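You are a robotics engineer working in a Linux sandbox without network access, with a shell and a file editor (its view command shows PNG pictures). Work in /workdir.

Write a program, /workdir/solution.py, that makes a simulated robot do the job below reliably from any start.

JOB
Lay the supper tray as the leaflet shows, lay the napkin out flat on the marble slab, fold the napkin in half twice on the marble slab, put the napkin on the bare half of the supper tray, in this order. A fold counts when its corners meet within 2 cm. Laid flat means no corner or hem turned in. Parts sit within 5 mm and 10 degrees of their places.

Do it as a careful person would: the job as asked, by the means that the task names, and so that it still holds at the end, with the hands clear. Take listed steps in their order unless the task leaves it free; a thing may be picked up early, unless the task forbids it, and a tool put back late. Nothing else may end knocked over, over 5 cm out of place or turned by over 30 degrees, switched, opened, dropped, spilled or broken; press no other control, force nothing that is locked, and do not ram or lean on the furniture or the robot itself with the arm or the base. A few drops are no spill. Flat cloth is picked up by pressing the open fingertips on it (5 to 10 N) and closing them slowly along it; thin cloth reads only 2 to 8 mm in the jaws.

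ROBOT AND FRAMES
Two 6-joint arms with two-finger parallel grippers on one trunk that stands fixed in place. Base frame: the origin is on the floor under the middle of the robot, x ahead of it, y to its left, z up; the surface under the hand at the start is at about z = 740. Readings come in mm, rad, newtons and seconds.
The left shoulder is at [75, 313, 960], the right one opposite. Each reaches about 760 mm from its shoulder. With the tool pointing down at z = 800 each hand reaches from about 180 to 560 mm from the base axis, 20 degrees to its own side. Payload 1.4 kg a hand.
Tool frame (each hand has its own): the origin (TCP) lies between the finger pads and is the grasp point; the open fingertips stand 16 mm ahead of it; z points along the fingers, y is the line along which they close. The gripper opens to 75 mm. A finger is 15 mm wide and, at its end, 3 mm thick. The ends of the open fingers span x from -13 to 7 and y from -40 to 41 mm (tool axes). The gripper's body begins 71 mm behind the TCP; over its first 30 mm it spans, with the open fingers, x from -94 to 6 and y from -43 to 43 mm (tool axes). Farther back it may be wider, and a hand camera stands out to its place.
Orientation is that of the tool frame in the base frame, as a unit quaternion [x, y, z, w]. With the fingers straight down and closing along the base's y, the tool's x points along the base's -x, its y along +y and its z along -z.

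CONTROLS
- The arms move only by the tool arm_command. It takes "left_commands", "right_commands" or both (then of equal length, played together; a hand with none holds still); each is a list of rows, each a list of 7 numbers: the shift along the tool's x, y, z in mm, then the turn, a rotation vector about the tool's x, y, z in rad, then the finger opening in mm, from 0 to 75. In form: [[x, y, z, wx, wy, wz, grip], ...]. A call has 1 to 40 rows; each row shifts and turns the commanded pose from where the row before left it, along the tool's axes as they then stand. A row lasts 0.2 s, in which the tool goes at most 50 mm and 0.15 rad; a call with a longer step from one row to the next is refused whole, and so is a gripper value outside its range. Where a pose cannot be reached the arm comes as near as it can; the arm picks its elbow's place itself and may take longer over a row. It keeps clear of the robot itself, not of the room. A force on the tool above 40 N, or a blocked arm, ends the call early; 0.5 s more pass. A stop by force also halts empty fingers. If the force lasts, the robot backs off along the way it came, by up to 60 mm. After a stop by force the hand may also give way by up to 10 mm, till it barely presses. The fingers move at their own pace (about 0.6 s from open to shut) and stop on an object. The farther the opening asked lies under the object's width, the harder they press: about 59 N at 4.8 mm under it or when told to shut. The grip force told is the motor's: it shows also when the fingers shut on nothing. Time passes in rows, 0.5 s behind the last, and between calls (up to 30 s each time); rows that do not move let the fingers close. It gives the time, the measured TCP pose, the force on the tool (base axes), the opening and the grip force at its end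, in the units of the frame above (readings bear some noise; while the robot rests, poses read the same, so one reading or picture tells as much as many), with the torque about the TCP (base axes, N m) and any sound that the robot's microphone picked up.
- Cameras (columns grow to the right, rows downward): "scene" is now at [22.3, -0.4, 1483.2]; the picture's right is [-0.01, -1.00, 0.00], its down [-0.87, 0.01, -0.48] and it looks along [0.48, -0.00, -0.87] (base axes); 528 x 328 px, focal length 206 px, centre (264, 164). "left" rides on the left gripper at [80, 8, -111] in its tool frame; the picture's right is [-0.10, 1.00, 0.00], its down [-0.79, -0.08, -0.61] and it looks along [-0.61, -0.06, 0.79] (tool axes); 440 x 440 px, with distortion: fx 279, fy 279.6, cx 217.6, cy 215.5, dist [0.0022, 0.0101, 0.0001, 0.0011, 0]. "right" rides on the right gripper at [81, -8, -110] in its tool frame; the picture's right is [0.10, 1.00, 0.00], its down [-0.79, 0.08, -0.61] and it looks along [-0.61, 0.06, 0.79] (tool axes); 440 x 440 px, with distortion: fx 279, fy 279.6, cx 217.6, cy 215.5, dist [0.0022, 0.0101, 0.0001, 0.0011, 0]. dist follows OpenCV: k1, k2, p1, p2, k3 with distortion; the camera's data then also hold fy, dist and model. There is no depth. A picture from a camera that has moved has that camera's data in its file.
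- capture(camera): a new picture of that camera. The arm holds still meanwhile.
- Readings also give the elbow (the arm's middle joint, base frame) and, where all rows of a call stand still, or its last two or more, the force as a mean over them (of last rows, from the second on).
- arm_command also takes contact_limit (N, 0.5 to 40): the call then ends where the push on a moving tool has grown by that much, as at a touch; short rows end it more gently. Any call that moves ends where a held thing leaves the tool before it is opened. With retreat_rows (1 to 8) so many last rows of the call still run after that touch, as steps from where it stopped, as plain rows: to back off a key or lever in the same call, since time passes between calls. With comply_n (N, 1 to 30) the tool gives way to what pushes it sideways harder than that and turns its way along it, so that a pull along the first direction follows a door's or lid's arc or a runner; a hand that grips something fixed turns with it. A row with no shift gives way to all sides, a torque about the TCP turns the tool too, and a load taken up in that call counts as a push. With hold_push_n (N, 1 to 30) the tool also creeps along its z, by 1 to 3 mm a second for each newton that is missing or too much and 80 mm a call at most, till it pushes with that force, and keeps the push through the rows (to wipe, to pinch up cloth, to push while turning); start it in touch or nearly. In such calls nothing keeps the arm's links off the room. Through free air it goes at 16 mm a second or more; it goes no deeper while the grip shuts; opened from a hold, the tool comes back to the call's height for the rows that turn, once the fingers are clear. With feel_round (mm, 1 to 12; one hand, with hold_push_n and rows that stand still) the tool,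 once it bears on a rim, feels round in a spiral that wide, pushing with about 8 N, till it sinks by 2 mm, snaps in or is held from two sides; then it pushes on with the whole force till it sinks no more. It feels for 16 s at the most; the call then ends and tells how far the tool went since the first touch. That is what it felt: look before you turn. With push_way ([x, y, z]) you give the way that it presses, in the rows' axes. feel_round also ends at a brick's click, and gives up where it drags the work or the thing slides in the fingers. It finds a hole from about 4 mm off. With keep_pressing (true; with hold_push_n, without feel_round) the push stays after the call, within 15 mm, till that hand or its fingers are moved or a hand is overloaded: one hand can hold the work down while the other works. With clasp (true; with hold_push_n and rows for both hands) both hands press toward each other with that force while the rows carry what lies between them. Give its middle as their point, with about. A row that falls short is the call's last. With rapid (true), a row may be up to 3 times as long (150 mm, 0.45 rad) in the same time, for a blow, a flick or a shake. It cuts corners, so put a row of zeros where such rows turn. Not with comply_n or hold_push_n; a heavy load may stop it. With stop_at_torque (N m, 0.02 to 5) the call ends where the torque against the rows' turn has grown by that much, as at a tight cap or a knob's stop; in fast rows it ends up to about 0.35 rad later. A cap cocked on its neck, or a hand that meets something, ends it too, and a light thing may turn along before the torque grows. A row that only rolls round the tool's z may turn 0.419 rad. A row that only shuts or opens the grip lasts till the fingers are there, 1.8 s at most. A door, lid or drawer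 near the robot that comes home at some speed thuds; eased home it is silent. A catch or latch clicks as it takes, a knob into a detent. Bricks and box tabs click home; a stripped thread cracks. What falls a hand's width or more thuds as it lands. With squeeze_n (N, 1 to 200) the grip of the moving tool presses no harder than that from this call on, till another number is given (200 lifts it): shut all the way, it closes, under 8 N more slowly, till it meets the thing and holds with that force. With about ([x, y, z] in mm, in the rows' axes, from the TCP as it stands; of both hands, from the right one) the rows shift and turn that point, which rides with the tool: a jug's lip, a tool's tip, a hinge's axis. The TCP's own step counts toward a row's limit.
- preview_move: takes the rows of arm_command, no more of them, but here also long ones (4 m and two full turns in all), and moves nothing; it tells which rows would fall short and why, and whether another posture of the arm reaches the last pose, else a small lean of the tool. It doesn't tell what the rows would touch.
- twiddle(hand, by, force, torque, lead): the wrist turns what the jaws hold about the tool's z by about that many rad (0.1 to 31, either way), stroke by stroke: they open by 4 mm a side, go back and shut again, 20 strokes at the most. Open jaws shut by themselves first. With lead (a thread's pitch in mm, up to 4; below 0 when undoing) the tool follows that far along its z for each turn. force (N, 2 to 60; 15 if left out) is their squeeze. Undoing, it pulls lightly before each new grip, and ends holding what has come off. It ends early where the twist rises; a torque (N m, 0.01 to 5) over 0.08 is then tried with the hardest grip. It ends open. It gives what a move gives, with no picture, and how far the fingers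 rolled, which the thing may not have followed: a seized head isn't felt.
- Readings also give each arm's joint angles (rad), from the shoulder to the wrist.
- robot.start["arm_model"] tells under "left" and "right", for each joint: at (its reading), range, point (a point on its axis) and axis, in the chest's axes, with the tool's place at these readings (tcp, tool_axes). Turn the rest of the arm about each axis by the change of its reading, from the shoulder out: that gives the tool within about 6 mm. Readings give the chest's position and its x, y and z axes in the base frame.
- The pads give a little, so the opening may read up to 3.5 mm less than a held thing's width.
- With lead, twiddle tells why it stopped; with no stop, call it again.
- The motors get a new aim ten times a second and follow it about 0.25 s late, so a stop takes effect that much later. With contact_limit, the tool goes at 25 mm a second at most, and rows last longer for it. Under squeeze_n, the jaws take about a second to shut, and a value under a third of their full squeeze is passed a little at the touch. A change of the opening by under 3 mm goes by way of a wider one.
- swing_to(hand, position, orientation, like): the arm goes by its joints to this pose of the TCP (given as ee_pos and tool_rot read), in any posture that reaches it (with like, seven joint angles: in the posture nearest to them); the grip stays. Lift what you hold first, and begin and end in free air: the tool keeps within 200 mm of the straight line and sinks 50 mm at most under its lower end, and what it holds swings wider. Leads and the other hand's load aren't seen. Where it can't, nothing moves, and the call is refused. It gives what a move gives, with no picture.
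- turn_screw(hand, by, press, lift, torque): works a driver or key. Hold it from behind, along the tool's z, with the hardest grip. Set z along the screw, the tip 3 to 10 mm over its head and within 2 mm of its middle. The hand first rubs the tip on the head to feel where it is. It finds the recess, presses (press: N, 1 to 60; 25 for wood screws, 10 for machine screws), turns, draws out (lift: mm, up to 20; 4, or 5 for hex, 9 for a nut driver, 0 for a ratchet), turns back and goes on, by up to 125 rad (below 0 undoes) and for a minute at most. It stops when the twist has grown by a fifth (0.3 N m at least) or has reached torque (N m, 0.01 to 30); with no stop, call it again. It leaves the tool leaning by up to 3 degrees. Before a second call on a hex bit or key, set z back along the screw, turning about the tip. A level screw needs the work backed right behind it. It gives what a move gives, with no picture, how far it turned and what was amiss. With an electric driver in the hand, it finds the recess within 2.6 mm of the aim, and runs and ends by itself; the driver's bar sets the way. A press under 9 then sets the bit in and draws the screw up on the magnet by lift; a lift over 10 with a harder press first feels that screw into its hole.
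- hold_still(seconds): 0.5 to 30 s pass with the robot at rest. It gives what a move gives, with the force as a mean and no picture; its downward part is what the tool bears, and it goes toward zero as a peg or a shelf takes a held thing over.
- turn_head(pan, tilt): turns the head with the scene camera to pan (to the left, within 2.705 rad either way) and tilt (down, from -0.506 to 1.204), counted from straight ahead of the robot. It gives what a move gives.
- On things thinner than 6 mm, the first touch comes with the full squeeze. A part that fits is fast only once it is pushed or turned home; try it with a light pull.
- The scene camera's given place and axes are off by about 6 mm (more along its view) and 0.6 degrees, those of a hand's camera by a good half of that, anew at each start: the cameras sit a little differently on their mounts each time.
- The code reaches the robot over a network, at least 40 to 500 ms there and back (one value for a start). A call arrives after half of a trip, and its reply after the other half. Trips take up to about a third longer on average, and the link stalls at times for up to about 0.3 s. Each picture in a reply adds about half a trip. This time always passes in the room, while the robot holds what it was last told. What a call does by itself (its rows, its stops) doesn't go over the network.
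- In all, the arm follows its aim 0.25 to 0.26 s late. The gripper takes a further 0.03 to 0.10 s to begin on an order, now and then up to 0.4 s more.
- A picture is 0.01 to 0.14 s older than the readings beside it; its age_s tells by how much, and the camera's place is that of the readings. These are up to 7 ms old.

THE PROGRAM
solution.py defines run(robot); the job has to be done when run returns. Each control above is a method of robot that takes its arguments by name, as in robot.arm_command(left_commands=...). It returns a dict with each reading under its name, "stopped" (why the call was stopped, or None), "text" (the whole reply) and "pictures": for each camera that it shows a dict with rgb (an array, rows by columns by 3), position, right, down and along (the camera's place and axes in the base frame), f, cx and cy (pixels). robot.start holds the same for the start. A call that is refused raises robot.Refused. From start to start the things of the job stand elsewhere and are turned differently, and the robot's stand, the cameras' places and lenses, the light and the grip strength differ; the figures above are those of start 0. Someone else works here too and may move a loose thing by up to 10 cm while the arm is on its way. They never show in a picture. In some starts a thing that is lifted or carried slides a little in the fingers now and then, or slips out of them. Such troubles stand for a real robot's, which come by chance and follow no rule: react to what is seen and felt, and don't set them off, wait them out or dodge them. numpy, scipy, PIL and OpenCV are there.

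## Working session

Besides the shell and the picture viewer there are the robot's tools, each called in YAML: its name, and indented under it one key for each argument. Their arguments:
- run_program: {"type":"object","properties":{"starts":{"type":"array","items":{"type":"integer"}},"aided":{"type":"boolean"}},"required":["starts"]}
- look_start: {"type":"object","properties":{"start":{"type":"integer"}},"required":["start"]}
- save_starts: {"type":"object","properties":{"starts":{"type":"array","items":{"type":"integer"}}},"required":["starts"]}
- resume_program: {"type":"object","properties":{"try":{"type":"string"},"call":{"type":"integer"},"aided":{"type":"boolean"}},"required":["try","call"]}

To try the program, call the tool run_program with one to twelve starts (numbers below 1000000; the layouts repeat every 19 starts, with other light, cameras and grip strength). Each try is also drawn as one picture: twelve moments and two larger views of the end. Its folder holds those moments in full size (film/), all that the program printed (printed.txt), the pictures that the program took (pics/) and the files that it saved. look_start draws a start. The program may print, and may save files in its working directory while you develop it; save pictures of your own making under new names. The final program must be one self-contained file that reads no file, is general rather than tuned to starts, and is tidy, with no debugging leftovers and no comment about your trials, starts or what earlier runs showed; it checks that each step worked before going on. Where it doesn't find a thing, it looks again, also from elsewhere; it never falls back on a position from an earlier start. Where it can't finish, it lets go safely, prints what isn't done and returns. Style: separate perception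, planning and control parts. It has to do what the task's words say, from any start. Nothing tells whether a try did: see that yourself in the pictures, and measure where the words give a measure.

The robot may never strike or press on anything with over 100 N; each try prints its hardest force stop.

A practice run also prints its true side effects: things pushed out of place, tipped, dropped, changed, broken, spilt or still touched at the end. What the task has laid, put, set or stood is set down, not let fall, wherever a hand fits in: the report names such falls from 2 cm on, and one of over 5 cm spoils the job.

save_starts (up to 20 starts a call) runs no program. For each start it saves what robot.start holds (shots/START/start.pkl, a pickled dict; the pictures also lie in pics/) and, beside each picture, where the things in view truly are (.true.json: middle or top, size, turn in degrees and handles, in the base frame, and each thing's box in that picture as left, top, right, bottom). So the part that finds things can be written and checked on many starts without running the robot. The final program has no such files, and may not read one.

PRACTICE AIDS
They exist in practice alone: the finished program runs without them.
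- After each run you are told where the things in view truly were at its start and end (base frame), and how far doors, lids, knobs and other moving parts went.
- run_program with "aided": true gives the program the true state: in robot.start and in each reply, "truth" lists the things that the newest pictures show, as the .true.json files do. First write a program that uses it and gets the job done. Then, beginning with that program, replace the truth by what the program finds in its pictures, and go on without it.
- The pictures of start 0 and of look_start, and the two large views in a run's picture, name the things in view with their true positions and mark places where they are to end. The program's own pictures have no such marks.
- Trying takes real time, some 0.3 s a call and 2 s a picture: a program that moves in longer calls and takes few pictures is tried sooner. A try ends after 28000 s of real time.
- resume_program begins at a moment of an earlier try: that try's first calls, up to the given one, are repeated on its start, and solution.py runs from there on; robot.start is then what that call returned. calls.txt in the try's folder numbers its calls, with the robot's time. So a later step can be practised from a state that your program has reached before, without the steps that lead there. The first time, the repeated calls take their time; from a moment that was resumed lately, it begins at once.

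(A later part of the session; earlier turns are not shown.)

run_program:
  starts: [2,3,21,7,8,10,13,14,17,29,32,36]
  aided: true

```text
start 2: the program ran to its end; ended at 527 s after 242 calls; force stops 0; side effects: none; picture: runs/028_start2/film.png
truly, at the start (base frame, mm): pudding cup middle [500.0, 589.0, 767.0], turned 71.0 degrees; cream bottle middle [296.0, 707.0, 790.0], turned -2.0 degrees; cinnamon shaker middle [398.0, 712.0, 769.0], turned -132.0 degrees; pudding spoon middle [220.0, 666.0, 765.0], turned -108.0 degrees; napkin middle [332.0, 313.0, 758.0], its own corners [[353.0, 391.0, 741.0], [363.0, 266.0, 741.0], [297.0, 211.0, 741.0], [220.0, 359.0, 741.0]], 32% lying open; marble slab top [365.0, 330.0, 740.0], turned -90.0 degrees; bare half of the supper tray top [286.0, 0.0, 748.0], turned -90.0 degrees; supper tray middle [350.0, 0.0, 752.0], turned -90.0 degrees; serving board middle [309.0, 633.0, 750.0], turned -108.0 degrees
truly, at the end (base frame, mm): cream bottle middle [296.0, 707.0, 790.0], turned -2.0 degrees; cinnamon shaker middle [398.0, 712.0, 769.0], turned -132.0 degrees; napkin middle [306.0, 0.0, 753.0], its own corners [[367.0, 83.0, 749.0], [362.0, 76.0, 750.0], [366.0, 75.0, 750.0], [359.0, 66.0, 753.0]], 25% lying open; marble slab top [365.0, 330.0, 740.0], turned -90.0 degrees; bare half of the supper tray top [286.0, 0.0, 748.0], turned -90.0 degrees; left lid clip middle [385.0, -510.0, 833.0], turned to 70.0 degrees (shut 0.0, open 70.0); daisy pitcher middle [425.0, -398.0, 800.0], turned -90.0 degrees; coaster middle [275.0, -395.0, 743.0], turned -90.0 degrees; supper tray middle [350.0, 0.0, 752.0], turned -90.0 degrees; little crock middle [385.0, -620.0, 811.0], turned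 -90.0 degrees; little cooker dial middle [283.0, -620.0, 777.0], turned to 0.0 degrees (shut 0.0, open 180.0); little slow cooker middle [357.0, -620.0, 788.0], turned -90.0 degrees; right lid clip middle [385.0, -730.0, 833.0], turned to 70.0 degrees (shut 0.0, open 70.0)
truly, parts that move: left lid clip turns from 0 (shut) to 70 (open) degrees: 70 at the start, 70 to 70 on the way, 70 at the end; little cooker dial turns from 0 (shut) to 180 (open) degrees: 0 at the start, 0 to 0 on the way, 0 at the end; right lid clip turns from 0 (shut) to 70 (open) degrees: 70 at the start, 70 to 70 on the way, 70 at the end
real time 950 cpu 23

start 3: the program ran to its end; ended at 554 s after 250 calls; force stops 0; side effects: none; picture: runs/028_start3/film.png
truly, at the start (base frame, mm): pudding cup middle [571.0, 608.0, 767.0], turned 56.0 degrees; cream bottle middle [408.0, 746.0, 759.0], turned -171.0 degrees; cinnamon shaker middle [337.0, 726.0, 755.0], turned 12.0 degrees; pudding spoon middle [305.0, 595.0, 765.0], turned -79.0 degrees; napkin middle [382.0, 313.0, 758.0], its own corners [[403.0, 391.0, 741.0], [413.0, 266.0, 741.0], [347.0, 211.0, 741.0], [270.0, 359.0, 741.0]], 32% lying open; marble slab top [415.0, 330.0, 740.0], turned -90.0 degrees; bare half of the supper tray top [336.0, 0.0, 748.0], turned -90.0 degrees; supper tray middle [400.0, 0.0, 752.0], turned -90.0 degrees; serving board middle [399.0, 609.0, 750.0], turned -79.0 degrees
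truly, at the end (base frame, mm): pudding cup middle [571.0, 608.0, 767.0], turned 56.0 degrees; cream bottle middle [408.0, 746.0, 759.0], turned -171.0 degrees; cinnamon shaker middle [337.0, 726.0, 755.0], turned 12.0 degrees; pudding spoon middle [305.0, 595.0, 765.0], turned -79.0 degrees; napkin middle [342.0, 3.0, 753.0], its own corners [[412.0, 73.0, 750.0], [414.0, 76.0, 752.0], [407.0, 72.0, 754.0], [408.0, 51.0, 754.0]], 25% lying open; bare half of the supper tray top [336.0, 0.0, 748.0], turned -90.0 degrees; left lid clip middle [435.0, -510.0, 833.0], turned to 70.0 degrees (shut 0.0, open 70.0); coaster middle [325.0, -395.0, 743.0], turned -90.0 degrees; daisy pitcher middle [475.0, -398.0, 800.0], turned -90.0 degrees; supper tray middle [400.0, 0.0, 752.0], turned -90.0 degrees; little cooker dial middle [333.0, -620.0, 777.0], turned to 0.0 degrees (shut 0.0, open 180.0); little crock middle [435.0, -620.0, 811.0], turned -90.0 degrees; little slow cooker middle [407.0, -620.0, 788.0], turned -90.0 degrees; right lid clip middle [435.0, -730.0, 833.0], turned to 70.0 degrees (shut 0.0, open 70.0)
truly, parts that move: left lid clip turns from 0 (shut) to 70 (open) degrees: 70 at the start, 70 to 70 on the way, 70 at the end; right lid clip turns from 0 (shut) to 70 (open) degrees: 70 at the start, 70 to 70 on the way, 70 at the end; little cooker dial turns from 0 (shut) to 180 (open) degrees: 0 at the start, 0 to 0 on the way, 0 at the end
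real time 930 cpu 23

start 21: the program ran to its end; ended at 518 s after 232 calls; force stops 0; side effects: none; picture: runs/028_start21/film.png
truly, at the start (base frame, mm): pudding cup middle [499.0, 589.0, 767.0], turned 72.0 degrees; cream bottle middle [296.0, 707.0, 790.0], turned -2.0 degrees; cinnamon shaker middle [398.0, 713.0, 769.0], turned -132.0 degrees; pudding spoon middle [219.0, 666.0, 765.0], turned -108.0 degrees; napkin middle [332.0, 313.0, 758.0], its own corners [[353.0, 391.0, 741.0], [363.0, 266.0, 741.0], [296.0, 211.0, 741.0], [219.0, 359.0, 741.0]], 32% lying open; marble slab top [365.0, 330.0, 740.0], turned -90.0 degrees; bare half of the supper tray top [286.0, 0.0, 748.0], turned -90.0 degrees; supper tray middle [350.0, 0.0, 752.0], turned -90.0 degrees; serving board middle [309.0, 633.0, 750.0], turned -108.0 degrees
truly, at the end (base frame, mm): cream bottle middle [296.0, 707.0, 790.0], turned -2.0 degrees; cinnamon shaker middle [398.0, 713.0, 769.0], turned -132.0 degrees; napkin middle [304.0, 3.0, 753.0], its own corners [[372.0, 80.0, 751.0], [370.0, 78.0, 753.0], [359.0, 80.0, 754.0], [356.0, 67.0, 757.0]], 25% lying open; marble slab top [365.0, 330.0, 740.0], turned -90.0 degrees; bare half of the supper tray top [286.0, 0.0, 748.0], turned -90.0 degrees; left lid clip middle [385.0, -510.0, 833.0], turned to 70.0 degrees (shut 0.0, open 70.0); daisy pitcher middle [425.0, -398.0, 800.0], turned -90.0 degrees; coaster middle [275.0, -395.0, 743.0], turned -90.0 degrees; little crock middle [385.0, -620.0, 811.0], turned -90.0 degrees; supper tray middle [350.0, 0.0, 752.0], turned -90.0 degrees; little cooker dial middle [283.0, -620.0, 777.0], turned to 0.0 degrees (shut 0.0, open 180.0); little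 slow cooker middle [357.0, -620.0, 788.0], turned -90.0 degrees; right lid clip middle [385.0, -730.0, 833.0], turned to 70.0 degrees (shut 0.0, open 70.0)
truly, parts that move: left lid clip turns from 0 (shut) to 70 (open) degrees: 70 at the start, 70 to 70 on the way, 70 at the end; little cooker dial turns from 0 (shut) to 180 (open) degrees: 0 at the start, 0 to 0 on the way, 0 at the end; right lid clip turns from 0 (shut) to 70 (open) degrees: 70 at the start, 70 to 70 on the way, 70 at the end
real time 868 cpu 22

start 7: the program ran to its end; ended at 694 s after 287 calls; force stops 0; side effects: none; picture: runs/028_start7/film.png
truly, at the start (base frame, mm): pudding cup middle [439.0, 498.0, 777.0], turned -133.0 degrees; cream bottle middle [298.0, 679.0, 780.0], turned -99.0 degrees; cinnamon shaker middle [463.0, 596.0, 779.0], turned 175.0 degrees; pudding spoon middle [234.0, 567.0, 765.0], turned -92.0 degrees; napkin middle [332.0, 263.0, 758.0], its own corners [[353.0, 341.0, 741.0], [363.0, 216.0, 741.0], [296.0, 161.0, 741.0], [219.0, 309.0, 741.0]], 32% lying open; marble slab top [365.0, 280.0, 740.0], turned -90.0 degrees; bare half of the supper tray top [286.0, -50.0, 748.0], turned -90.0 degrees; supper tray middle [350.0, -50.0, 752.0], turned -90.0 degrees; serving board middle [328.0, 559.0, 750.0], turned -92.0 degrees
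truly, at the end (base frame, mm): pudding cup middle [438.0, 498.0, 777.0], turned -132.0 degrees; napkin middle [303.0, -41.0, 753.0], its own corners [[373.0, 36.0, 751.0], [336.0, 25.0, 762.0], [365.0, 38.0, 762.0], [369.0, 31.0, 759.0]], 26% lying open; marble slab top [365.0, 280.0, 740.0], turned -90.0 degrees; bare half of the supper tray top [286.0, -50.0, 748.0], turned -90.0 degrees; daisy pitcher middle [425.0, -448.0, 800.0], turned -90.0 degrees; left lid clip middle [385.0, -560.0, 833.0], turned to 70.0 degrees (shut 0.0, open 70.0); coaster middle [275.0, -445.0, 743.0], turned -90.0 degrees; supper tray middle [350.0, -50.0, 752.0], turned -90.0 degrees; little crock middle [385.0, -670.0, 811.0], turned -90.0 degrees; little cooker dial middle [283.0, -670.0, 777.0], turned to 0.0 degrees (shut 0.0, open 180.0); little slow cooker middle [357.0, -670.0, 788.0], turned -90.0 degrees
truly, parts that move: left lid clip turns from 0 (shut) to 70 (open) degrees: 70 at the start, 70 to 70 on the way, 70 at the end; little cooker dial turns from 0 (shut) to 180 (open) degrees: 0 at the start, 0 to 0 on the way, 0 at the end
real time 1179 cpu 26

start 8: the program ran to its end; ended at 552 s after 243 calls; force stops 0; side effects: none; picture: runs/028_start8/film.png
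truly, at the start (base frame, mm): pudding cup middle [359.0, 544.0, 767.0], turned 29.0 degrees; cinnamon shaker middle [448.0, 400.0, 779.0], turned -92.0 degrees; pudding spoon middle [258.0, 385.0, 765.0], turned -85.0 degrees; napkin middle [332.0, 113.0, 758.0], its own corners [[353.0, 191.0, 741.0], [363.0, 66.0, 741.0], [297.0, 11.0, 741.0], [220.0, 159.0, 741.0]], 32% lying open; bare half of the supper tray top [286.0, -200.0, 748.0], turned -90.0 degrees; supper tray middle [350.0, -200.0, 752.0], turned -90.0 degrees; serving board middle [352.0, 391.0, 750.0], turned -85.0 degrees
truly, at the end (base frame, mm): pudding cup middle [359.0, 544.0, 767.0], turned 29.0 degrees; cream bottle middle [171.0, 486.0, 780.0], turned -167.0 degrees; napkin middle [298.0, -167.0, 757.0], its own corners [[369.0, -66.0, 759.0], [358.0, -59.0, 758.0], [355.0, -91.0, 766.0], [350.0, -227.0, 750.0]], 33% lying open; marble slab top [365.0, 130.0, 740.0], turned -90.0 degrees; bare half of the supper tray top [286.0, -200.0, 748.0], turned -90.0 degrees; supper tray middle [350.0, -200.0, 752.0], turned -90.0 degrees; daisy pitcher middle [425.0, -598.0, 800.0], turned -90.0 degrees; coaster middle [275.0, -595.0, 743.0], turned -90.0 degrees; left lid clip middle [385.0, -710.0, 833.0], turned to 70.0 degrees (shut 0.0, open 70.0)
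truly, parts that move: left lid clip turns from 0 (shut) to 70 (open) degrees: 70 at the start, 70 to 70 on the way, 70 at the end
real time 863 cpu 22

start 10: the program ran to its end; ended at 582 s after 264 calls; force stops 0; side effects: none; picture: runs/028_start10/film.png
truly, at the start (base frame, mm): pudding cup middle [523.0, 489.0, 767.0], turned -138.0 degrees; cream bottle middle [343.0, 545.0, 790.0], turned 62.0 degrees; cinnamon shaker middle [371.0, 628.0, 769.0], turned -80.0 degrees; pudding spoon middle [264.0, 494.0, 765.0], turned -99.0 degrees; napkin middle [332.0, 213.0, 758.0], its own corners [[353.0, 291.0, 741.0], [363.0, 166.0, 741.0], [297.0, 111.0, 741.0], [220.0, 259.0, 741.0]], 32% lying open; marble slab top [365.0, 230.0, 740.0], turned -90.0 degrees; bare half of the supper tray top [286.0, -100.0, 748.0], turned -90.0 degrees; supper tray middle [350.0, -100.0, 752.0], turned -90.0 degrees; serving board middle [357.0, 475.0, 750.0], turned -99.0 degrees
truly, at the end (base frame, mm): pudding cup middle [523.0, 489.0, 767.0], turned -138.0 degrees; cream bottle middle [343.0, 545.0, 790.0], turned 62.0 degrees; cinnamon shaker middle [371.0, 628.0, 769.0], turned -80.0 degrees; pudding spoon middle [264.0, 494.0, 765.0], turned -99.0 degrees; napkin middle [285.0, -92.0, 754.0], its own corners [[328.0, -3.0, 750.0], [338.0, -5.0, 749.0], [351.0, -19.0, 750.0], [329.0, -34.0, 755.0]], 26% lying open; marble slab top [365.0, 230.0, 740.0], turned -90.0 degrees; bare half of the supper tray top [286.0, -100.0, 748.0], turned -90.0 degrees; daisy pitcher middle [425.0, -498.0, 800.0], turned -90.0 degrees; supper tray middle [350.0, -100.0, 752.0], turned -90.0 degrees; coaster middle [275.0, -495.0, 743.0], turned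 -90.0 degrees; left lid clip middle [385.0, -610.0, 833.0], turned to 70.0 degrees (shut 0.0, open 70.0); little crock middle [385.0, -720.0, 811.0], turned -90.0 degrees; little cooker dial middle [283.0, -720.0, 777.0], turned to 0.0 degrees (shut 0.0, open 180.0); little slow cooker middle [357.0, -720.0, 788.0], turned -90.0 degrees
truly, parts that move: left lid clip turns from 0 (shut) to 70 (open) degrees: 70 at the start, 70 to 70 on the way, 70 at the end; little cooker dial turns from 0 (shut) to 180 (open) degrees: 0 at the start, 0 to 0 on the way, 0 at the end
real time 989 cpu 23

start 13: the program ran to its end; ended at 544 s after 248 calls; force stops 0; side effects: none; picture: runs/028_start13/film.png
truly, at the start (base frame, mm): pudding cup middle [396.0, 541.0, 777.0], turned 153.0 degrees; cream bottle middle [331.0, 447.0, 790.0], turned 67.0 degrees; cinnamon shaker middle [176.0, 541.0, 769.0], turned 83.0 degrees; pudding spoon middle [244.0, 503.0, 765.0], turned -87.0 degrees; napkin middle [332.0, 213.0, 758.0], its own corners [[353.0, 291.0, 741.0], [363.0, 166.0, 741.0], [297.0, 111.0, 741.0], [220.0, 259.0, 741.0]], 32% lying open; marble slab top [365.0, 230.0, 740.0], turned -90.0 degrees; bare half of the supper tray top [286.0, -100.0, 748.0], turned -90.0 degrees; supper tray middle [350.0, -100.0, 752.0], turned -90.0 degrees; serving board middle [339.0, 504.0, 750.0], turned -87.0 degrees; supper tray leaflet middle [689.0, 282.0, 873.0], turned -96.0 degrees
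truly, at the end (base frame, mm): pudding cup middle [396.0, 541.0, 777.0], turned 153.0 degrees; cream bottle middle [331.0, 447.0, 790.0], turned 67.0 degrees; cinnamon shaker middle [176.0, 541.0, 769.0], turned 83.0 degrees; pudding spoon middle [244.0, 503.0, 765.0], turned -87.0 degrees; napkin middle [291.0, -83.0, 752.0], its own corners [[370.0, -7.0, 749.0], [346.0, -8.0, 750.0], [352.0, -16.0, 755.0], [370.0, -32.0, 750.0]], 28% lying open; marble slab top [365.0, 230.0, 740.0], turned -90.0 degrees; bare half of the supper tray top [286.0, -100.0, 748.0], turned -90.0 degrees; daisy pitcher middle [425.0, -498.0, 800.0], turned -90.0 degrees; supper tray middle [350.0, -100.0, 752.0], turned -90.0 degrees; coaster middle [275.0, -495.0, 743.0], turned -90.0 degrees; left lid clip middle [385.0, -610.0, 833.0], turned to 70.0 degrees (shut 0.0, open 70.0); little crock middle [385.0, -720.0, 811.0], turned -90.0 degrees; little slow cooker middle [357.0, -720.0, 788.0], turned -90.0 degrees
truly, parts that move: left lid clip turns from 0 (shut) to 70 (open) degrees: 70 at the start, 70 to 70 on the way, 70 at the end
real time 907 cpu 22

start 14: the program ran to its end; ended at 592 s after 265 calls; force stops 0; side effects: none; picture: runs/028_start14/film.png
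truly, at the start (base frame, mm): pudding cup middle [367.0, 590.0, 777.0], turned -175.0 degrees; cream bottle middle [495.0, 648.0, 759.0], turned 96.0 degrees; cinnamon shaker middle [503.0, 511.0, 769.0], turned -60.0 degrees; pudding spoon middle [217.0, 576.0, 765.0], turned -83.0 degrees; napkin middle [332.0, 263.0, 758.0], its own corners [[353.0, 341.0, 741.0], [363.0, 216.0, 741.0], [297.0, 161.0, 741.0], [220.0, 309.0, 741.0]], 32% lying open; marble slab top [365.0, 280.0, 740.0], turned -90.0 degrees; bare half of the supper tray top [286.0, -50.0, 748.0], turned -90.0 degrees; supper tray middle [350.0, -50.0, 752.0], turned -90.0 degrees; serving board middle [311.0, 584.0, 750.0], turned -83.0 degrees
truly, at the end (base frame, mm): cream bottle middle [495.0, 648.0, 759.0], turned 96.0 degrees; pudding spoon middle [217.0, 576.0, 765.0], turned -83.0 degrees; napkin middle [292.0, -43.0, 752.0], its own corners [[374.0, 24.0, 753.0], [344.0, 30.0, 750.0], [346.0, 31.0, 753.0], [366.0, 15.0, 750.0]], 27% lying open; marble slab top [365.0, 280.0, 740.0], turned -90.0 degrees; bare half of the supper tray top [286.0, -50.0, 748.0], turned -90.0 degrees; daisy pitcher middle [425.0, -448.0, 800.0], turned -90.0 degrees; left lid clip middle [385.0, -560.0, 833.0], turned to 70.0 degrees (shut 0.0, open 70.0); coaster middle [275.0, -445.0, 743.0], turned -90.0 degrees; supper tray middle [350.0, -50.0, 752.0], turned -90.0 degrees; little crock middle [385.0, -670.0, 811.0], turned -90.0 degrees; little cooker dial middle [283.0, -670.0, 777.0], turned to 0.0 degrees (shut 0.0, open 180.0); little slow cooker middle [357.0, -670.0, 788.0], turned -90.0 degrees
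truly, parts that move: left lid clip turns from 0 (shut) to 70 (open) degrees: 70 at the start, 70 to 70 on the way, 70 at the end; right lid clip turns from 0 (shut) to 70 (open) degrees: 70 at the start, 70 to 70 on the way, 70 at the end; little cooker dial turns from 0 (shut) to 180 (open) degrees: 0 at the start, 0 to 0 on the way, 0 at the end
real time 1034 cpu 24

start 17: the program ran to its end; ended at 609 s after 263 calls; force stops 0; side effects: none; picture: runs/028_start17/film.png
truly, at the start (base frame, mm): pudding cup middle [427.0, 599.0, 767.0], turned -156.0 degrees; cream bottle middle [531.0, 471.0, 790.0], turned 18.0 degrees; cinnamon shaker middle [311.0, 361.0, 769.0], turned -157.0 degrees; pudding spoon middle [311.0, 491.0, 765.0], turned -91.0 degrees; napkin middle [382.0, 163.0, 758.0], its own corners [[403.0, 241.0, 741.0], [413.0, 116.0, 741.0], [347.0, 61.0, 741.0], [270.0, 209.0, 741.0]], 32% lying open; marble slab top [415.0, 180.0, 740.0], turned -90.0 degrees; bare half of the supper tray top [336.0, -150.0, 748.0], turned -90.0 degrees; supper tray middle [400.0, -150.0, 752.0], turned -90.0 degrees; serving board middle [406.0, 486.0, 750.0], turned -91.0 degrees; supper tray leaflet middle [751.0, 83.0, 873.0], turned -85.0 degrees
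truly, at the end (base frame, mm): cream bottle middle [531.0, 471.0, 790.0], turned 18.0 degrees; cinnamon shaker middle [313.0, 364.0, 769.0], turned -180.0 degrees; pudding spoon middle [311.0, 491.0, 765.0], turned -91.0 degrees; napkin middle [325.0, -134.0, 753.0], its own corners [[399.0, -63.0, 751.0], [382.0, -57.0, 749.0], [395.0, -66.0, 751.0], [402.0, -99.0, 749.0]], 27% lying open; bare half of the supper tray top [336.0, -150.0, 748.0], turned -90.0 degrees; supper tray middle [400.0, -150.0, 752.0], turned -90.0 degrees; coaster middle [325.0, -545.0, 743.0], turned -90.0 degrees; daisy pitcher middle [475.0, -548.0, 800.0], turned -90.0 degrees; left lid clip middle [435.0, -659.0, 833.0], turned to 70.0 degrees (shut 0.0, open 70.0); little crock middle [435.0, -770.0, 811.0], turned -90.0 degrees; little slow cooker middle [407.0, -770.0, 788.0], turned -90.0 degrees
truly, parts that move: left lid clip turns from 0 (shut) to 70 (open) degrees: 70 at the start, 70 to 70 on the way, 70 at the end
real time 983 cpu 25

start 29: the program ran to its end; ended at 583 s after 252 calls; force stops 0; side effects: none; picture: runs/028_start29/film.png
truly, at the start (base frame, mm): pudding cup middle [522.0, 490.0, 767.0], turned -138.0 degrees; cream bottle middle [343.0, 545.0, 790.0], turned 62.0 degrees; cinnamon shaker middle [371.0, 628.0, 769.0], turned -80.0 degrees; pudding spoon middle [264.0, 494.0, 765.0], turned -99.0 degrees; napkin middle [332.0, 213.0, 758.0], its own corners [[353.0, 291.0, 741.0], [363.0, 166.0, 741.0], [297.0, 111.0, 741.0], [219.0, 259.0, 741.0]], 32% lying open; marble slab top [365.0, 230.0, 740.0], turned -90.0 degrees; bare half of the supper tray top [286.0, -100.0, 748.0], turned -90.0 degrees; supper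 tray middle [350.0, -100.0, 752.0], turned -90.0 degrees; serving board middle [357.0, 476.0, 750.0], turned -99.0 degrees
truly, at the end (base frame, mm): cream bottle middle [343.0, 545.0, 790.0], turned 62.0 degrees; cinnamon shaker middle [371.0, 628.0, 769.0], turned -80.0 degrees; pudding spoon middle [264.0, 494.0, 765.0], turned -99.0 degrees; napkin middle [285.0, -77.0, 755.0], its own corners [[332.0, 24.0, 769.0], [327.0, 25.0, 769.0], [316.0, 26.0, 773.0], [378.0, -156.0, 749.0]], 32% lying open; marble slab top [365.0, 230.0, 740.0], turned -90.0 degrees; bare half of the supper tray top [286.0, -100.0, 748.0], turned -90.0 degrees; daisy pitcher middle [425.0, -498.0, 800.0], turned -90.0 degrees; coaster middle [275.0, -495.0, 743.0], turned -90.0 degrees; left lid clip middle [385.0, -610.0, 833.0], turned to 70.0 degrees (shut 0.0, open 70.0); supper tray middle [350.0, -100.0, 752.0], turned -90.0 degrees; little crock middle [385.0, -720.0, 811.0], turned -90.0 degrees; little cooker dial middle [283.0, -720.0, 777.0], turned to 0.0 degrees (shut 0.0, open 180.0); little slow cooker middle [357.0, -720.0, 788.0], turned -90.0 degrees
truly, parts that move: left lid clip turns from 0 (shut) to 70 (open) degrees: 70 at the start, 70 to 70 on the way, 70 at the end; little cooker dial turns from 0 (shut) to 180 (open) degrees: 0 at the start, 0 to 0 on the way, 0 at the end
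real time 917 cpu 23

start 32: the program ran to its end; ended at 769 s after 332 calls; force stops 0; side effects: none; picture: runs/028_start32/film.png
truly, at the start (base frame, mm): pudding cup middle [396.0, 541.0, 777.0], turned 153.0 degrees; cream bottle middle [331.0, 447.0, 790.0], turned 68.0 degrees; cinnamon shaker middle [176.0, 541.0, 769.0], turned 83.0 degrees; pudding spoon middle [244.0, 503.0, 765.0], turned -87.0 degrees; napkin middle [332.0, 213.0, 758.0], its own corners [[353.0, 291.0, 741.0], [363.0, 166.0, 741.0], [297.0, 111.0, 741.0], [219.0, 259.0, 741.0]], 32% lying open; marble slab top [365.0, 230.0, 740.0], turned -90.0 degrees; bare half of the supper tray top [286.0, -100.0, 748.0], turned -90.0 degrees; supper tray middle [350.0, -100.0, 752.0], turned -90.0 degrees; serving board middle [339.0, 504.0, 750.0], turned -87.0 degrees; supper tray leaflet middle [689.0, 282.0, 873.0], turned -96.0 degrees
truly, at the end (base frame, mm): pudding cup middle [396.0, 541.0, 777.0], turned 153.0 degrees; cream bottle middle [330.0, 468.0, 790.0], turned 59.0 degrees; cinnamon shaker middle [176.0, 541.0, 769.0], turned 83.0 degrees; pudding spoon middle [244.0, 503.0, 765.0], turned -87.0 degrees; napkin middle [274.0, -97.0, 757.0], its own corners [[379.0, -3.0, 763.0], [255.0, -149.0, 770.0], [271.0, -110.0, 751.0], [194.0, -55.0, 788.0]], 30% lying open; marble slab top [365.0, 230.0, 740.0], turned -90.0 degrees; bare half of the supper tray top [286.0, -100.0, 748.0], turned -90.0 degrees; daisy pitcher middle [425.0, -498.0, 800.0], turned -90.0 degrees; supper tray middle [350.0, -100.0, 752.0], turned -90.0 degrees; coaster middle [275.0, -495.0, 743.0], turned -90.0 degrees; left lid clip middle [385.0, -610.0, 833.0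], turned to 70.0 degrees (shut 0.0, open 70.0); little crock middle [385.0, -720.0, 811.0], turned -90.0 degrees; little slow cooker middle [357.0, -720.0, 788.0], turned -90.0 degrees
truly, parts that move: left lid clip turns from 0 (shut) to 70 (open) degrees: 70 at the start, 70 to 70 on the way, 70 at the end
real time 1197 cpu 27

start 36: the program ran to its end; ended at 664 s after 280 calls; force stops 0; side effects: none; picture: runs/028_start36/film.png
truly, at the start (base frame, mm): pudding cup middle [427.0, 599.0, 767.0], turned -156.0 degrees; cream bottle middle [532.0, 470.0, 790.0], turned 18.0 degrees; cinnamon shaker middle [311.0, 361.0, 769.0], turned -157.0 degrees; pudding spoon middle [311.0, 491.0, 765.0], turned -91.0 degrees; napkin middle [382.0, 163.0, 758.0], its own corners [[403.0, 241.0, 741.0], [413.0, 116.0, 741.0], [347.0, 61.0, 741.0], [270.0, 209.0, 741.0]], 32% lying open; bare half of the supper tray top [336.0, -150.0, 748.0], turned -90.0 degrees; serving board middle [406.0, 486.0, 750.0], turned -91.0 degrees; supper tray middle [400.0, -150.0, 752.0], turned -90.0 degrees
truly, at the end (base frame, mm): cream bottle middle [532.0, 470.0, 790.0], turned 18.0 degrees; cinnamon shaker middle [313.0, 364.0, 769.0], turned -167.0 degrees; pudding spoon middle [311.0, 491.0, 765.0], turned -91.0 degrees; napkin middle [346.0, -139.0, 755.0], its own corners [[423.0, -78.0, 749.0], [395.0, -81.0, 761.0], [419.0, -69.0, 767.0], [428.0, -85.0, 749.0]], 24% lying open; bare half of the supper tray top [336.0, -150.0, 748.0], turned -90.0 degrees; supper tray middle [400.0, -150.0, 752.0], turned -90.0 degrees; coaster middle [325.0, -545.0, 743.0], turned -90.0 degrees; daisy pitcher middle [475.0, -548.0, 800.0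], turned -90.0 degrees; left lid clip middle [435.0, -660.0, 833.0], turned to 70.0 degrees (shut 0.0, open 70.0); little crock middle [435.0, -770.0, 811.0], turned -90.0 degrees; little slow cooker middle [407.0, -770.0, 788.0], turned -90.0 degrees
truly, parts that move: left lid clip turns from 0 (shut) to 70 (open) degrees: 70 at the start, 70 to 70 on the way, 70 at the end
real time 1027 cpu 26
```

```bash
cd /workdir; for s in 2 3 21 7 8 10 13 14 17 29 32 36; do echo == $s $(grep variant runs/028_start$s/out.txt); grep -E "LOOK|TROUBLE" runs/028_start$s/out.txt | tail -n +3 | sed 's/  */ /g; s/\[ /[/g' | cut -c1-190; done; cat dev/ov.py
```

```text
== 2 37 variant 1
79 LOOK 0.86 [274 250 285 261] [4 10 17 4 2 4 17 2] [531 453 1 528 179 1 275 157 10 270 398 6] 0.86 766.0
107 LOOK 0.98 [286 284 290 290] [1 7 5 21 2 9 4 4] [517 435 3 252 403 25 244 133 3 527 152 11] 0.97 765.0
119 TROUBLE the napkin can't be reached there
124 LOOK 0.97 [287 288 281 286] [1 7 6 4 2 9 3 3] [517 435 3 237 414 19 244 135 4 527 152 11] 0.96 759.0
165 LOOK 0.47 [141 282 134 290] [2 2 4 12 2 6 3 6] [517 427 2 512 436 1 540 154 17 532 145 6] 0.49 768.0
185 LOOK 0.47 [138 270 143 294] [6 0 3 17 2 7 4 7] [504 412 1 498 422 1 516 151 15 505 142 6] 0.49 767.0
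210 LOOK 0.25 [142 142 151 143] [5 5 8 4 3 6 4 3] [502 418 1 496 428 1 494 431 6 480 423 15] 0.26 778.0
226 LOOK 0.25 [142 142 148 141] [5 5 4 3 3 6 6 3] [500 398 1 494 407 1 494 410 1 483 406 7] 0.26 772.0
242 LOOK 0.24 [146 147 137 144] [13 2 4 6 6 2 2 13] [367 83 9 362 76 10 366 75 10 359 66 13] 0.25 777.0
== 3 37 variant 7
83 LOOK 0.96 [284 277 286 291] [4 6 17 12 2 5 3 3] [525 459 2 562 181 1 272 156 12 266 427 1] 0.95 758.0
110 LOOK 0.98 [292 287 280 293] [4 9 8 16 2 5 3 5] [488 461 11 226 412 24 249 138 2 525 199 19] 0.96 764.0
126 TROUBLE an arm was stopped on its way
131 LOOK 0.98 [294 287 276 295] [6 10 8 8 3 5 6 3] [488 462 11 215 416 19 250 139 3 525 199 19] 0.95 759.0
170 LOOK 0.46 [134 279 138 291] [3 2 2 12 4 3 5 6] [489 463 5 492 461 4 559 193 10 551 186 8] 0.48 761.0
192 LOOK 0.46 [136 272 145 292] [2 2 1 18 3 3 6 8] [476 450 5 478 451 6 534 182 7 528 177 6] 0.48 761.0
214 LOOK 0.23 [153 138 127 136] [6 6 4 3 4 4 5 3] [474 451 3 476 453 4 465 457 7 472 440 7] 0.25 775.0
230 LOOK 0.24 [154 141 128 145] [6 5 6 6 3 2 6 3] [474 426 2 476 428 3 468 431 6 475 415 7] 0.26 774.0
249 LOOK 0.23 [146 154 119 143] [4 19 1 4 5 3 4 3] [412 73 10 414 76 12 407 72 14 408 51 14] 0.25 779.0
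== 21 37 variant 9
79 LOOK 0.89 [285 250 288 262] [3 5 13 8 2 2 20 2] [512 474 1 565 193 1 273 159 8 275 411 9] 0.88 768.0
106 LOOK 0.97 [288 283 287 289] [7 12 4 28 2 9 3 7] [490 458 3 225 396 19 248 133 9 520 186 9] 0.96 759.0
117 TROUBLE the napkin can't be reached there
122 LOOK 0.96 [285 287 278 286] [4 13 5 11 2 9 4 3] [490 458 3 213 402 12 247 134 6 520 186 9] 0.95 755.0
156 LOOK 0.47 [130 279 144 292] [1 0 4 17 4 4 2 7] [482 457 4 478 458 7 557 199 5 544 185 9] 0.49 763.0
178 LOOK 0.46 [137 269 141 289] [2 1 0 18 3 6 6 7] [474 442 3 470 443 6 534 185 7 521 177 9] 0.48 762.0
202 LOOK 0.23 [147 127 142 143] [5 4 3 1 3 5 6 5] [474 446 3 469 448 6 457 451 5 431 442 7] 0.26 783.0
218 LOOK 0.24 [149 130 144 142] [6 4 3 4 4 8 5 5] [477 420 3 473 422 6 461 428 3 451 429 3] 0.26 778.0
232 LOOK 0.22 [150 138 119 139] [4 4 1 15 5 3 5 8] [372 80 11 370 78 13 359 80 14 356 67 17] 0.25 784.0
== 7 37 variant 0
81 LOOK 0.85 [292 252 273 260] [16 5 20 1 2 3 13 12] [467 376 1 540 128 1 256 117 1 242 356 9] 0.86 766.0
107 LOOK 0.86 [251 289 258 277] [8 8 5 8 1 7 3 2] [510 363 13 270 354 16 259 93 29 497 81 14] 0.85 773.0
129 LOOK 0.9 [274 290 276 264] [10 10 8 5 4 7 3 3] [512 363 13 231 352 15 225 100 16 498 82 14] 0.9 756.0
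155 LOOK 0.88 [260 289 256 288] [10 5 6 2 3 4 3 2] [491 419 2 530 129 1 284 99 19 264 379 14] 0.89 759.0
176 LOOK 0.94 [280 290 281 278] [2 5 12 1 3 12 4 4] [493 420 1 530 130 1 247 95 4 213 377 2] 0.94 752.0
210 LOOK 0.48 [134 288 148 291] [2 1 5 12 3 2 3 4] [493 421 4 523 130 1 530 138 16 488 415 15] 0.5 757.0
230 LOOK 0.47 [136 276 147 292] [5 1 3 15 2 3 2 7] [475 411 3 497 128 1 505 133 14 469 407 13] 0.49 756.0
253 LOOK 0.23 [146 137 139 132] [6 8 10 3 4 4 6 2] [468 428 1 448 409 20 464 415 23 463 423 11] 0.26 778.0
269 LOOK 0.23 [146 143 141 131] [6 8 7 5 4 3 5 2] [467 405 1 446 401 17 460 410 17 465 404 8] 0.26 769.0
287 LOOK 0.22 [140 138 128 143] [13 3 6 2 7 2 3 8] [373 36 11 336 25 22 365 38 22 369 31 19] 0.26 777.0
== 8 37 variant 8
78 LOOK 0.88 [280 278 291 244] [10 4 24 0 3 11 7 2] [533 262 1 548 -19 1 263 -23 9 275 209 1] 0.87 764.0
103 LOOK 0.95 [285 283 280 281] [1 15 5 4 3 7 2 2] [527 219 10 248 227 16 231 -54 9 516 -56 11] 0.95 757.0
125 LOOK 0.94 [284 282 277 283] [4 15 4 5 3 7 3 2] [527 219 10 247 225 10 234 -55 1 516 -56 11] 0.95 752.0
163 LOOK 0.47 [135 279 138 287] [0 1 6 13 3 5 3 4] [521 216 7 512 227 4 521 -55 24 507 -63 9] 0.5 765.0
185 LOOK 0.46 [139 268 140 289] [3 1 5 14 3 7 3 6] [507 200 7 496 212 4 505 -61 23 491 -69 9] 0.48 764.0
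209 LOOK 0.32 [160 215 138 154] [9 3 9 5 5 6 2 3] [508 202 7 497 214 3 477 187 5 506 1 11] 0.33 784.0
225 LOOK 0.32 [157 216 139 158] [7 3 9 7 5 5 2 4] [500 184 7 489 196 4 485 170 3 503 -15 10] 0.33 782.0
243 LOOK 0.3 [129 207 147 172] [8 3 9 4 14 12 3 7] [369 -66 19 358 -59 18 355 -91 26 350 -227 10] 0.33 795.0
== 10 37 variant 3
60 TROUBLE the fingers closed on nothing
69 LOOK 0.45 [187 133 257 229] [14 6 10 17 4 9 20 9] [478 340 1 438 217 1 342 101 15 288 299 1] 0.45 795.0
98 LOOK 0.92 [276 265 281 294] [7 5 12 14 2 13 10 7] [528 349 2 548 72 1 256 55 4 262 332 1] 0.95 754.0
125 LOOK 0.96 [294 287 269 291] [3 13 7 17 2 4 3 3] [499 362 4 226 325 26 244 48 1 529 90 15] 0.96 766.0
137 TROUBLE the napkin can't be reached there
142 LOOK 0.94 [291 284 267 287] [3 13 11 5 2 4 3 2] [499 362 4 218 331 11 244 49 1 530 90 15] 0.96 755.0
182 LOOK 0.44 [140 280 117 292] [7 4 8 4 4 14 2 7] [499 359 2 509 342 5 558 99 3 523 79 11] 0.47 764.0
204 LOOK 0.48 [163 278 120 292] [4 4 7 1 3 5 3 9] [495 350 2 509 349 1 530 81 7 498 68 9] 0.5 759.0
230 LOOK 0.25 [141 146 152 144] [8 4 18 8 3 3 3 2] [492 347 1 507 352 1 518 339 1 480 337 15] 0.26 777.0
246 LOOK 0.25 [138 148 155 143] [6 4 17 9 2 3 4 1] [487 320 1 503 324 1 513 310 1 484 310 6] 0.27 776.0
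264 LOOK 0.21 [131 134 136 133] [1 0 18 0 4 7 4 6] [328 -3 10 338 -5 9 351 -19 10 329 -34 15] 0.26 780.0
== 13 37 variant 4
86 LOOK 0.87 [286 261 281 252] [6 5 9 2 2 4 15 3] [518 366 1 546 83 1 254 70 8 251 303 5] 0.87 764.0
115 LOOK 0.97 [291 281 281 291] [4 8 3 5 2 7 3 2] [502 354 5 228 323 16 249 37 1 520 74 15] 0.95 756.0
136 LOOK 0.95 [285 282 275 293] [9 3 5 6 3 6 4 3] [503 354 5 222 319 11 254 41 1 520 74 15] 0.94 755.0
171 LOOK 0.51 [152 287 145 295] [4 7 6 1 3 9 3 3] [507 354 5 489 360 2 512 71 6 522 73 10] 0.52 755.0
193 LOOK 0.5 [152 272 147 295] [5 5 12 10 2 8 3 5] [507 332 1 484 346 1 486 69 5 495 70 10] 0.5 755.0
214 LOOK 0.27 [155 146 155 149] [9 4 10 4 3 3 7 3] [503 336 2 480 348 1 481 342 11 491 332 2] 0.28 785.0
230 LOOK 0.26 [154 139 154 148] [10 3 2 3 2 2 3 2] [494 312 2 472 322 1 473 319 5 490 308 2] 0.28 773.0
248 LOOK 0.26 [143 152 166 144] [2 0 3 10 2 3 14 6] [370 -7 9 346 -8 10 352 -16 15 370 -32 10] 0.28 778.0
== 14 37 variant 5
83 LOOK 0.89 [289 248 285 267] [4 5 13 6 2 4 15 2] [527 382 1 563 129 1 272 115 4 270 351 7] 0.87 768.0
110 LOOK 0.98 [295 282 273 299] [6 16 3 11 2 10 5 3] [511 399 8 248 368 14 250 87 1 524 126 21] 0.96 761.0
122 TROUBLE an arm was stopped on its way
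129 LOOK 0.97 [294 288 269 292] [7 16 6 5 3 8 6 2] [511 399 8 243 372 14 250 88 1 524 126 21] 0.95 761.0
145 TROUBLE the napkin slipped, or a hand was stopped
158 LOOK 0.52 [149 285 156 295] [2 11 13 7 2 8 8 3] [535 399 8 506 414 1 504 124 14 507 123 19] 0.52 759.0
167 TROUBLE the fingers closed on nothing
182 LOOK 0.53 [149 287 160 292] [8 12 11 9 4 8 7 4] [528 401 8 498 414 1 500 121 8 507 126 20] 0.54 760.0
194 TROUBLE the napkin can't be reached there
201 LOOK 0.52 [154 280 155 294] [10 12 11 10 3 6 7 4] [520 397 8 490 412 1 480 127 8 488 132 20] 0.53 760.0
227 LOOK 0.26 [155 141 163 143] [8 5 10 5 2 3 5 2] [517 399 9 488 412 1 490 402 19 500 405 7] 0.28 763.0
243 LOOK 0.26 [155 138 161 145] [8 6 4 7 2 2 5 2] [519 382 3 487 394 1 491 395 4 508 387 1] 0.28 753.0
262 LOOK 0.24 [150 147 167 114] [2 4 16 8 18 3 7 6] [374 24 13 344 30 10 346 31 13 366 15 10] 0.27 770.0
== 17 37 variant 2
83 LOOK 0.95 [293 274 278 285] [7 7 9 10 2 3 10 2] [536 299 1 562 17 1 269 1 1 270 279 1] 0.96 756.0
92 TROUBLE a hand was stopped
105 LOOK 0.96 [292 281 283 281] [9 5 17 8 2 3 7 1] [540 292 1 556 4 1 270 2 7 269 277 1] 0.96 755.0
127 LOOK 0.98 [296 282 281 291] [5 10 5 7 3 6 3 2] [523 291 3 244 283 17 247 -9 2 529 18 18] 0.97 758.0
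149 LOOK 0.97 [290 284 277 289] [8 11 6 6 3 5 6 2] [523 291 3 240 277 9 251 -3 1 530 18 18] 0.95 758.0
187 LOOK 0.5 [149 278 146 300] [5 6 9 12 4 10 3 2] [522 288 3 504 298 1 533 14 14 535 14 18] 0.51 761.0
209 LOOK 0.5 [148 273 151 295] [5 3 8 9 2 4 3 6] [515 280 3 498 291 1 502 12 15 505 11 17] 0.5 758.0
231 LOOK 0.27 [150 156 151 148] [6 1 7 3 2 2 5 4] [517 278 3 500 288 1 503 284 3 516 251 4] 0.27 786.0
247 LOOK 0.27 [152 157 152 142] [6 4 8 4 2 4 6 2] [504 251 3 486 260 1 499 256 2 506 224 4] 0.28 774.0
263 LOOK 0.25 [145 177 150 130] [3 26 17 6 18 12 8 2] [399 -63 11 382 -57 9 395 -66 11 402 -99 9] 0.27 777.0
== 29 37 variant 6
84 LOOK 0.88 [285 275 286 242] [4 6 10 2 2 4 6 2] [529 368 1 564 89 1 272 60 2 258 293 2] 0.89 764.0
111 LOOK 0.97 [293 282 281 287] [3 19 3 5 2 5 2 2] [508 326 4 233 336 15 214 43 1 475 56 27] 0.96 767.0
117 TROUBLE the napkin slipped, or a hand was stopped
135 LOOK 0.96 [289 284 274 286] [5 18 3 3 3 5 3 2] [509 326 3 233 337 12 216 47 1 475 56 27] 0.95 767.0
172 LOOK 0.47 [136 279 145 289] [8 2 6 8 4 2 2 4] [517 322 3 514 324 3 492 42 13 486 38 12] 0.49 756.0
194 LOOK 0.47 [139 267 146 295] [6 2 3 14 4 4 7 5] [504 309 2 499 313 2 472 44 11 466 41 11] 0.49 759.0
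218 LOOK 0.31 [169 217 139 141] [1 5 9 5 3 13 3 2] [503 312 2 498 316 2 487 328 6 491 123 1] 0.32 770.0
234 LOOK 0.32 [167 217 140 144] [0 5 10 5 5 18 6 2] [491 287 2 487 291 2 476 303 5 485 116 0] 0.33 768.0
252 LOOK 0.31 [153 216 152 148] [6 10 2 7 10 12 4 3] [332 24 29 327 25 29 316 26 33 378 -156 9] 0.32 778.0
== 32 37 variant 11
60 TROUBLE a hand was stopped
71 LOOK 0.43 [224 104 240 236] [29 2 12 17 9 12 14 12] [459 309 2 443 215 1 335 101 15 299 315 1] 0.45 793.0
97 LOOK 0.82 [276 225 269 274] [11 6 4 8 4 4 24 9] [479 324 1 535 61 1 251 59 1 270 331 1] 0.86 766.0
124 LOOK 0.82 [253 283 233 290] [1 14 9 12 5 8 4 5] [477 341 11 259 327 4 274 51 11 489 71 14] 0.81 768.0
146 LOOK 0.9 [283 294 265 264] [10 19 11 10 5 7 5 10] [480 340 12 213 322 25 221 64 1 491 72 13] 0.89 765.0
169 LOOK 0.81 [248 283 244 269] [1 4 18 0 4 6 6 7] [434 360 1 483 75 1 279 43 5 227 307 28] 0.77 768.0
191 LOOK 0.79 [250 286 234 269] [5 5 18 2 3 5 4 11] [432 360 1 482 76 1 280 42 1 233 310 25] 0.77 765.0
201 TROUBLE the fingers closed on nothing
216 LOOK 0.8 [254 286 228 281] [7 7 20 3 5 7 4 4] [427 334 1 460 51 1 245 18 7 231 295 22] 0.79 762.0
226 TROUBLE the fingers closed on nothing
239 LOOK 0.84 [248 286 251 280] [1 5 18 8 4 6 5 4] [404 356 1 442 69 1 236 46 3 199 329 22] 0.81 762.0
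261 LOOK 0.83 [254 285 243 277] [2 6 18 6 4 7 4 3] [398 354 1 439 73 1 236 46 4 200 328 24] 0.79 764.0
267 TROUBLE the fingers closed on nothing
272 LOOK 0.82 [245 286 250 272] [1 5 18 9 5 9 7 5] [399 355 1 439 73 1 237 46 6 200 328 24] 0.79 764.0
298 LOOK 0.4 [186 212 265 124] [2 29 44 5 13 25 15 6] [448 280 1 281 195 71 307 159 147 242 264 30] 0.3 941.0
314 LOOK 0.35 [233 136 226 127] [4 23 8 18 4 9 13 5] [447 282 1 287 165 3 315 214 4 249 260 31] 0.35 771.0
332 LOOK 0.28 [162 128 225 131] [5 5 14 10 5 8 12 4] [379 -3 23 255 -149 30 271 -110 11 194 -55 48] 0.3 788.0
== 36 37 variant 10
83 LOOK 0.77 [292 187 287 276] [19 3 15 8 9 5 5 4] [539 293 1 533 136 25 279 5 10 276 269 1] 0.78 765.0
105 LOOK 0.9 [307 281 229 297] [13 14 1 10 3 8 11 12] [448 336 10 231 278 1 240 -8 13 503 74 22] 0.89 764.0
116 TROUBLE the napkin can't be reached there
121 LOOK 0.9 [297 284 245 283] [9 14 5 8 3 9 10 5] [448 336 10 212 273 1 243 -6 13 504 74 22] 0.89 762.0
147 LOOK 0.84 [246 283 251 282] [6 6 15 11 3 4 2 4] [482 296 1 477 6 1 274 10 15 276 287 18] 0.83 761.0
169 LOOK 0.85 [249 282 259 280] [6 5 17 5 4 5 2 8] [486 296 1 481 9 1 231 20 41 265 296 13] 0.86 781.0
205 LOOK 0.44 [134 276 133 287] [7 4 0 12 6 4 2 2] [485 292 1 469 3 1 494 17 4 499 285 1] 0.46 758.0
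224 LOOK 0.47 [151 272 125 293] [10 4 2 2 4 7 2 3] [471 280 1 449 -1 1 480 11 5 480 274 1] 0.47 756.0
246 LOOK 0.24 [149 140 125 153] [13 3 1 1 6 3 3 4] [470 280 1 436 267 31 466 289 23 477 273 1] 0.25 776.0
262 LOOK 0.23 [148 140 126 151] [11 4 1 1 4 4 5 3] [460 254 1 432 266 13 460 264 14 467 247 1] 0.25 775.0
280 LOOK 0.21 [132 133 125 144] [6 2 3 5 9 3 3 5] [423 -78 9 395 -81 21 419 -69 27 428 -85 9] 0.24 779.0
import sys;sys.path.insert(0,'/workdir/dev')
from vw import *
cols=int(sys.argv[1]);size=int(sys.argv[2]);out=[]
for run in sys.argv[3:]:
    run,*sel=run.replace('runs/','').split(':')
    L=load(run);V=views(run,os.environ.get('BASE'));i=-1;row=[]
    for n,kw,r in L:
        if not n.startswith('note'): i+=1
        if n=='note:napkin':
            vs=[V[k] for k in sorted(V) if k<=i][-kw['count']:];g=S.Grid(kw['slab']-220,kw['slab']+220,440/size/2)
            im=cv2.resize(np.uint8(S.mosaic(vs,g.points(kw['slab'][2]+3),lambda v:v.rgb)[0]),(size,size),interpolation=cv2.INTER_AREA)
            for p,c in zip(vs[-1].truth['napkin']['own_corners'],((0,255,0),(0,255,255),(0,0,255),(255,255,0))): cv2.circle(im,tuple(np.int32(g.pixel(p)/2)),2,c,-1)
            im=top(im);cv2.putText(im,run[9:]+':'+str(i),(2,12),0,.4,(0,255,0));row.append(im)
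    if sel: row=[row[int(k)] for k in sel if -len(row)<=int(k)<len(row)]
    out+=row
save(out,cols)
```

```bash
cd /workdir; python3 dev/ov.py 8 240 028_start2:2:3:4:5:6:7:8:9 028_start3:2:3:4:5:6:7:8:9 028_start21:2:3:4:5:6:7:8:9 028_start13:2:3:4:5:6:7:8:9 028_start8:2:3:4:5:6:7:8:9 028_start29:2:3:4:5:6:7:8:9
```

```text
(no output)
```

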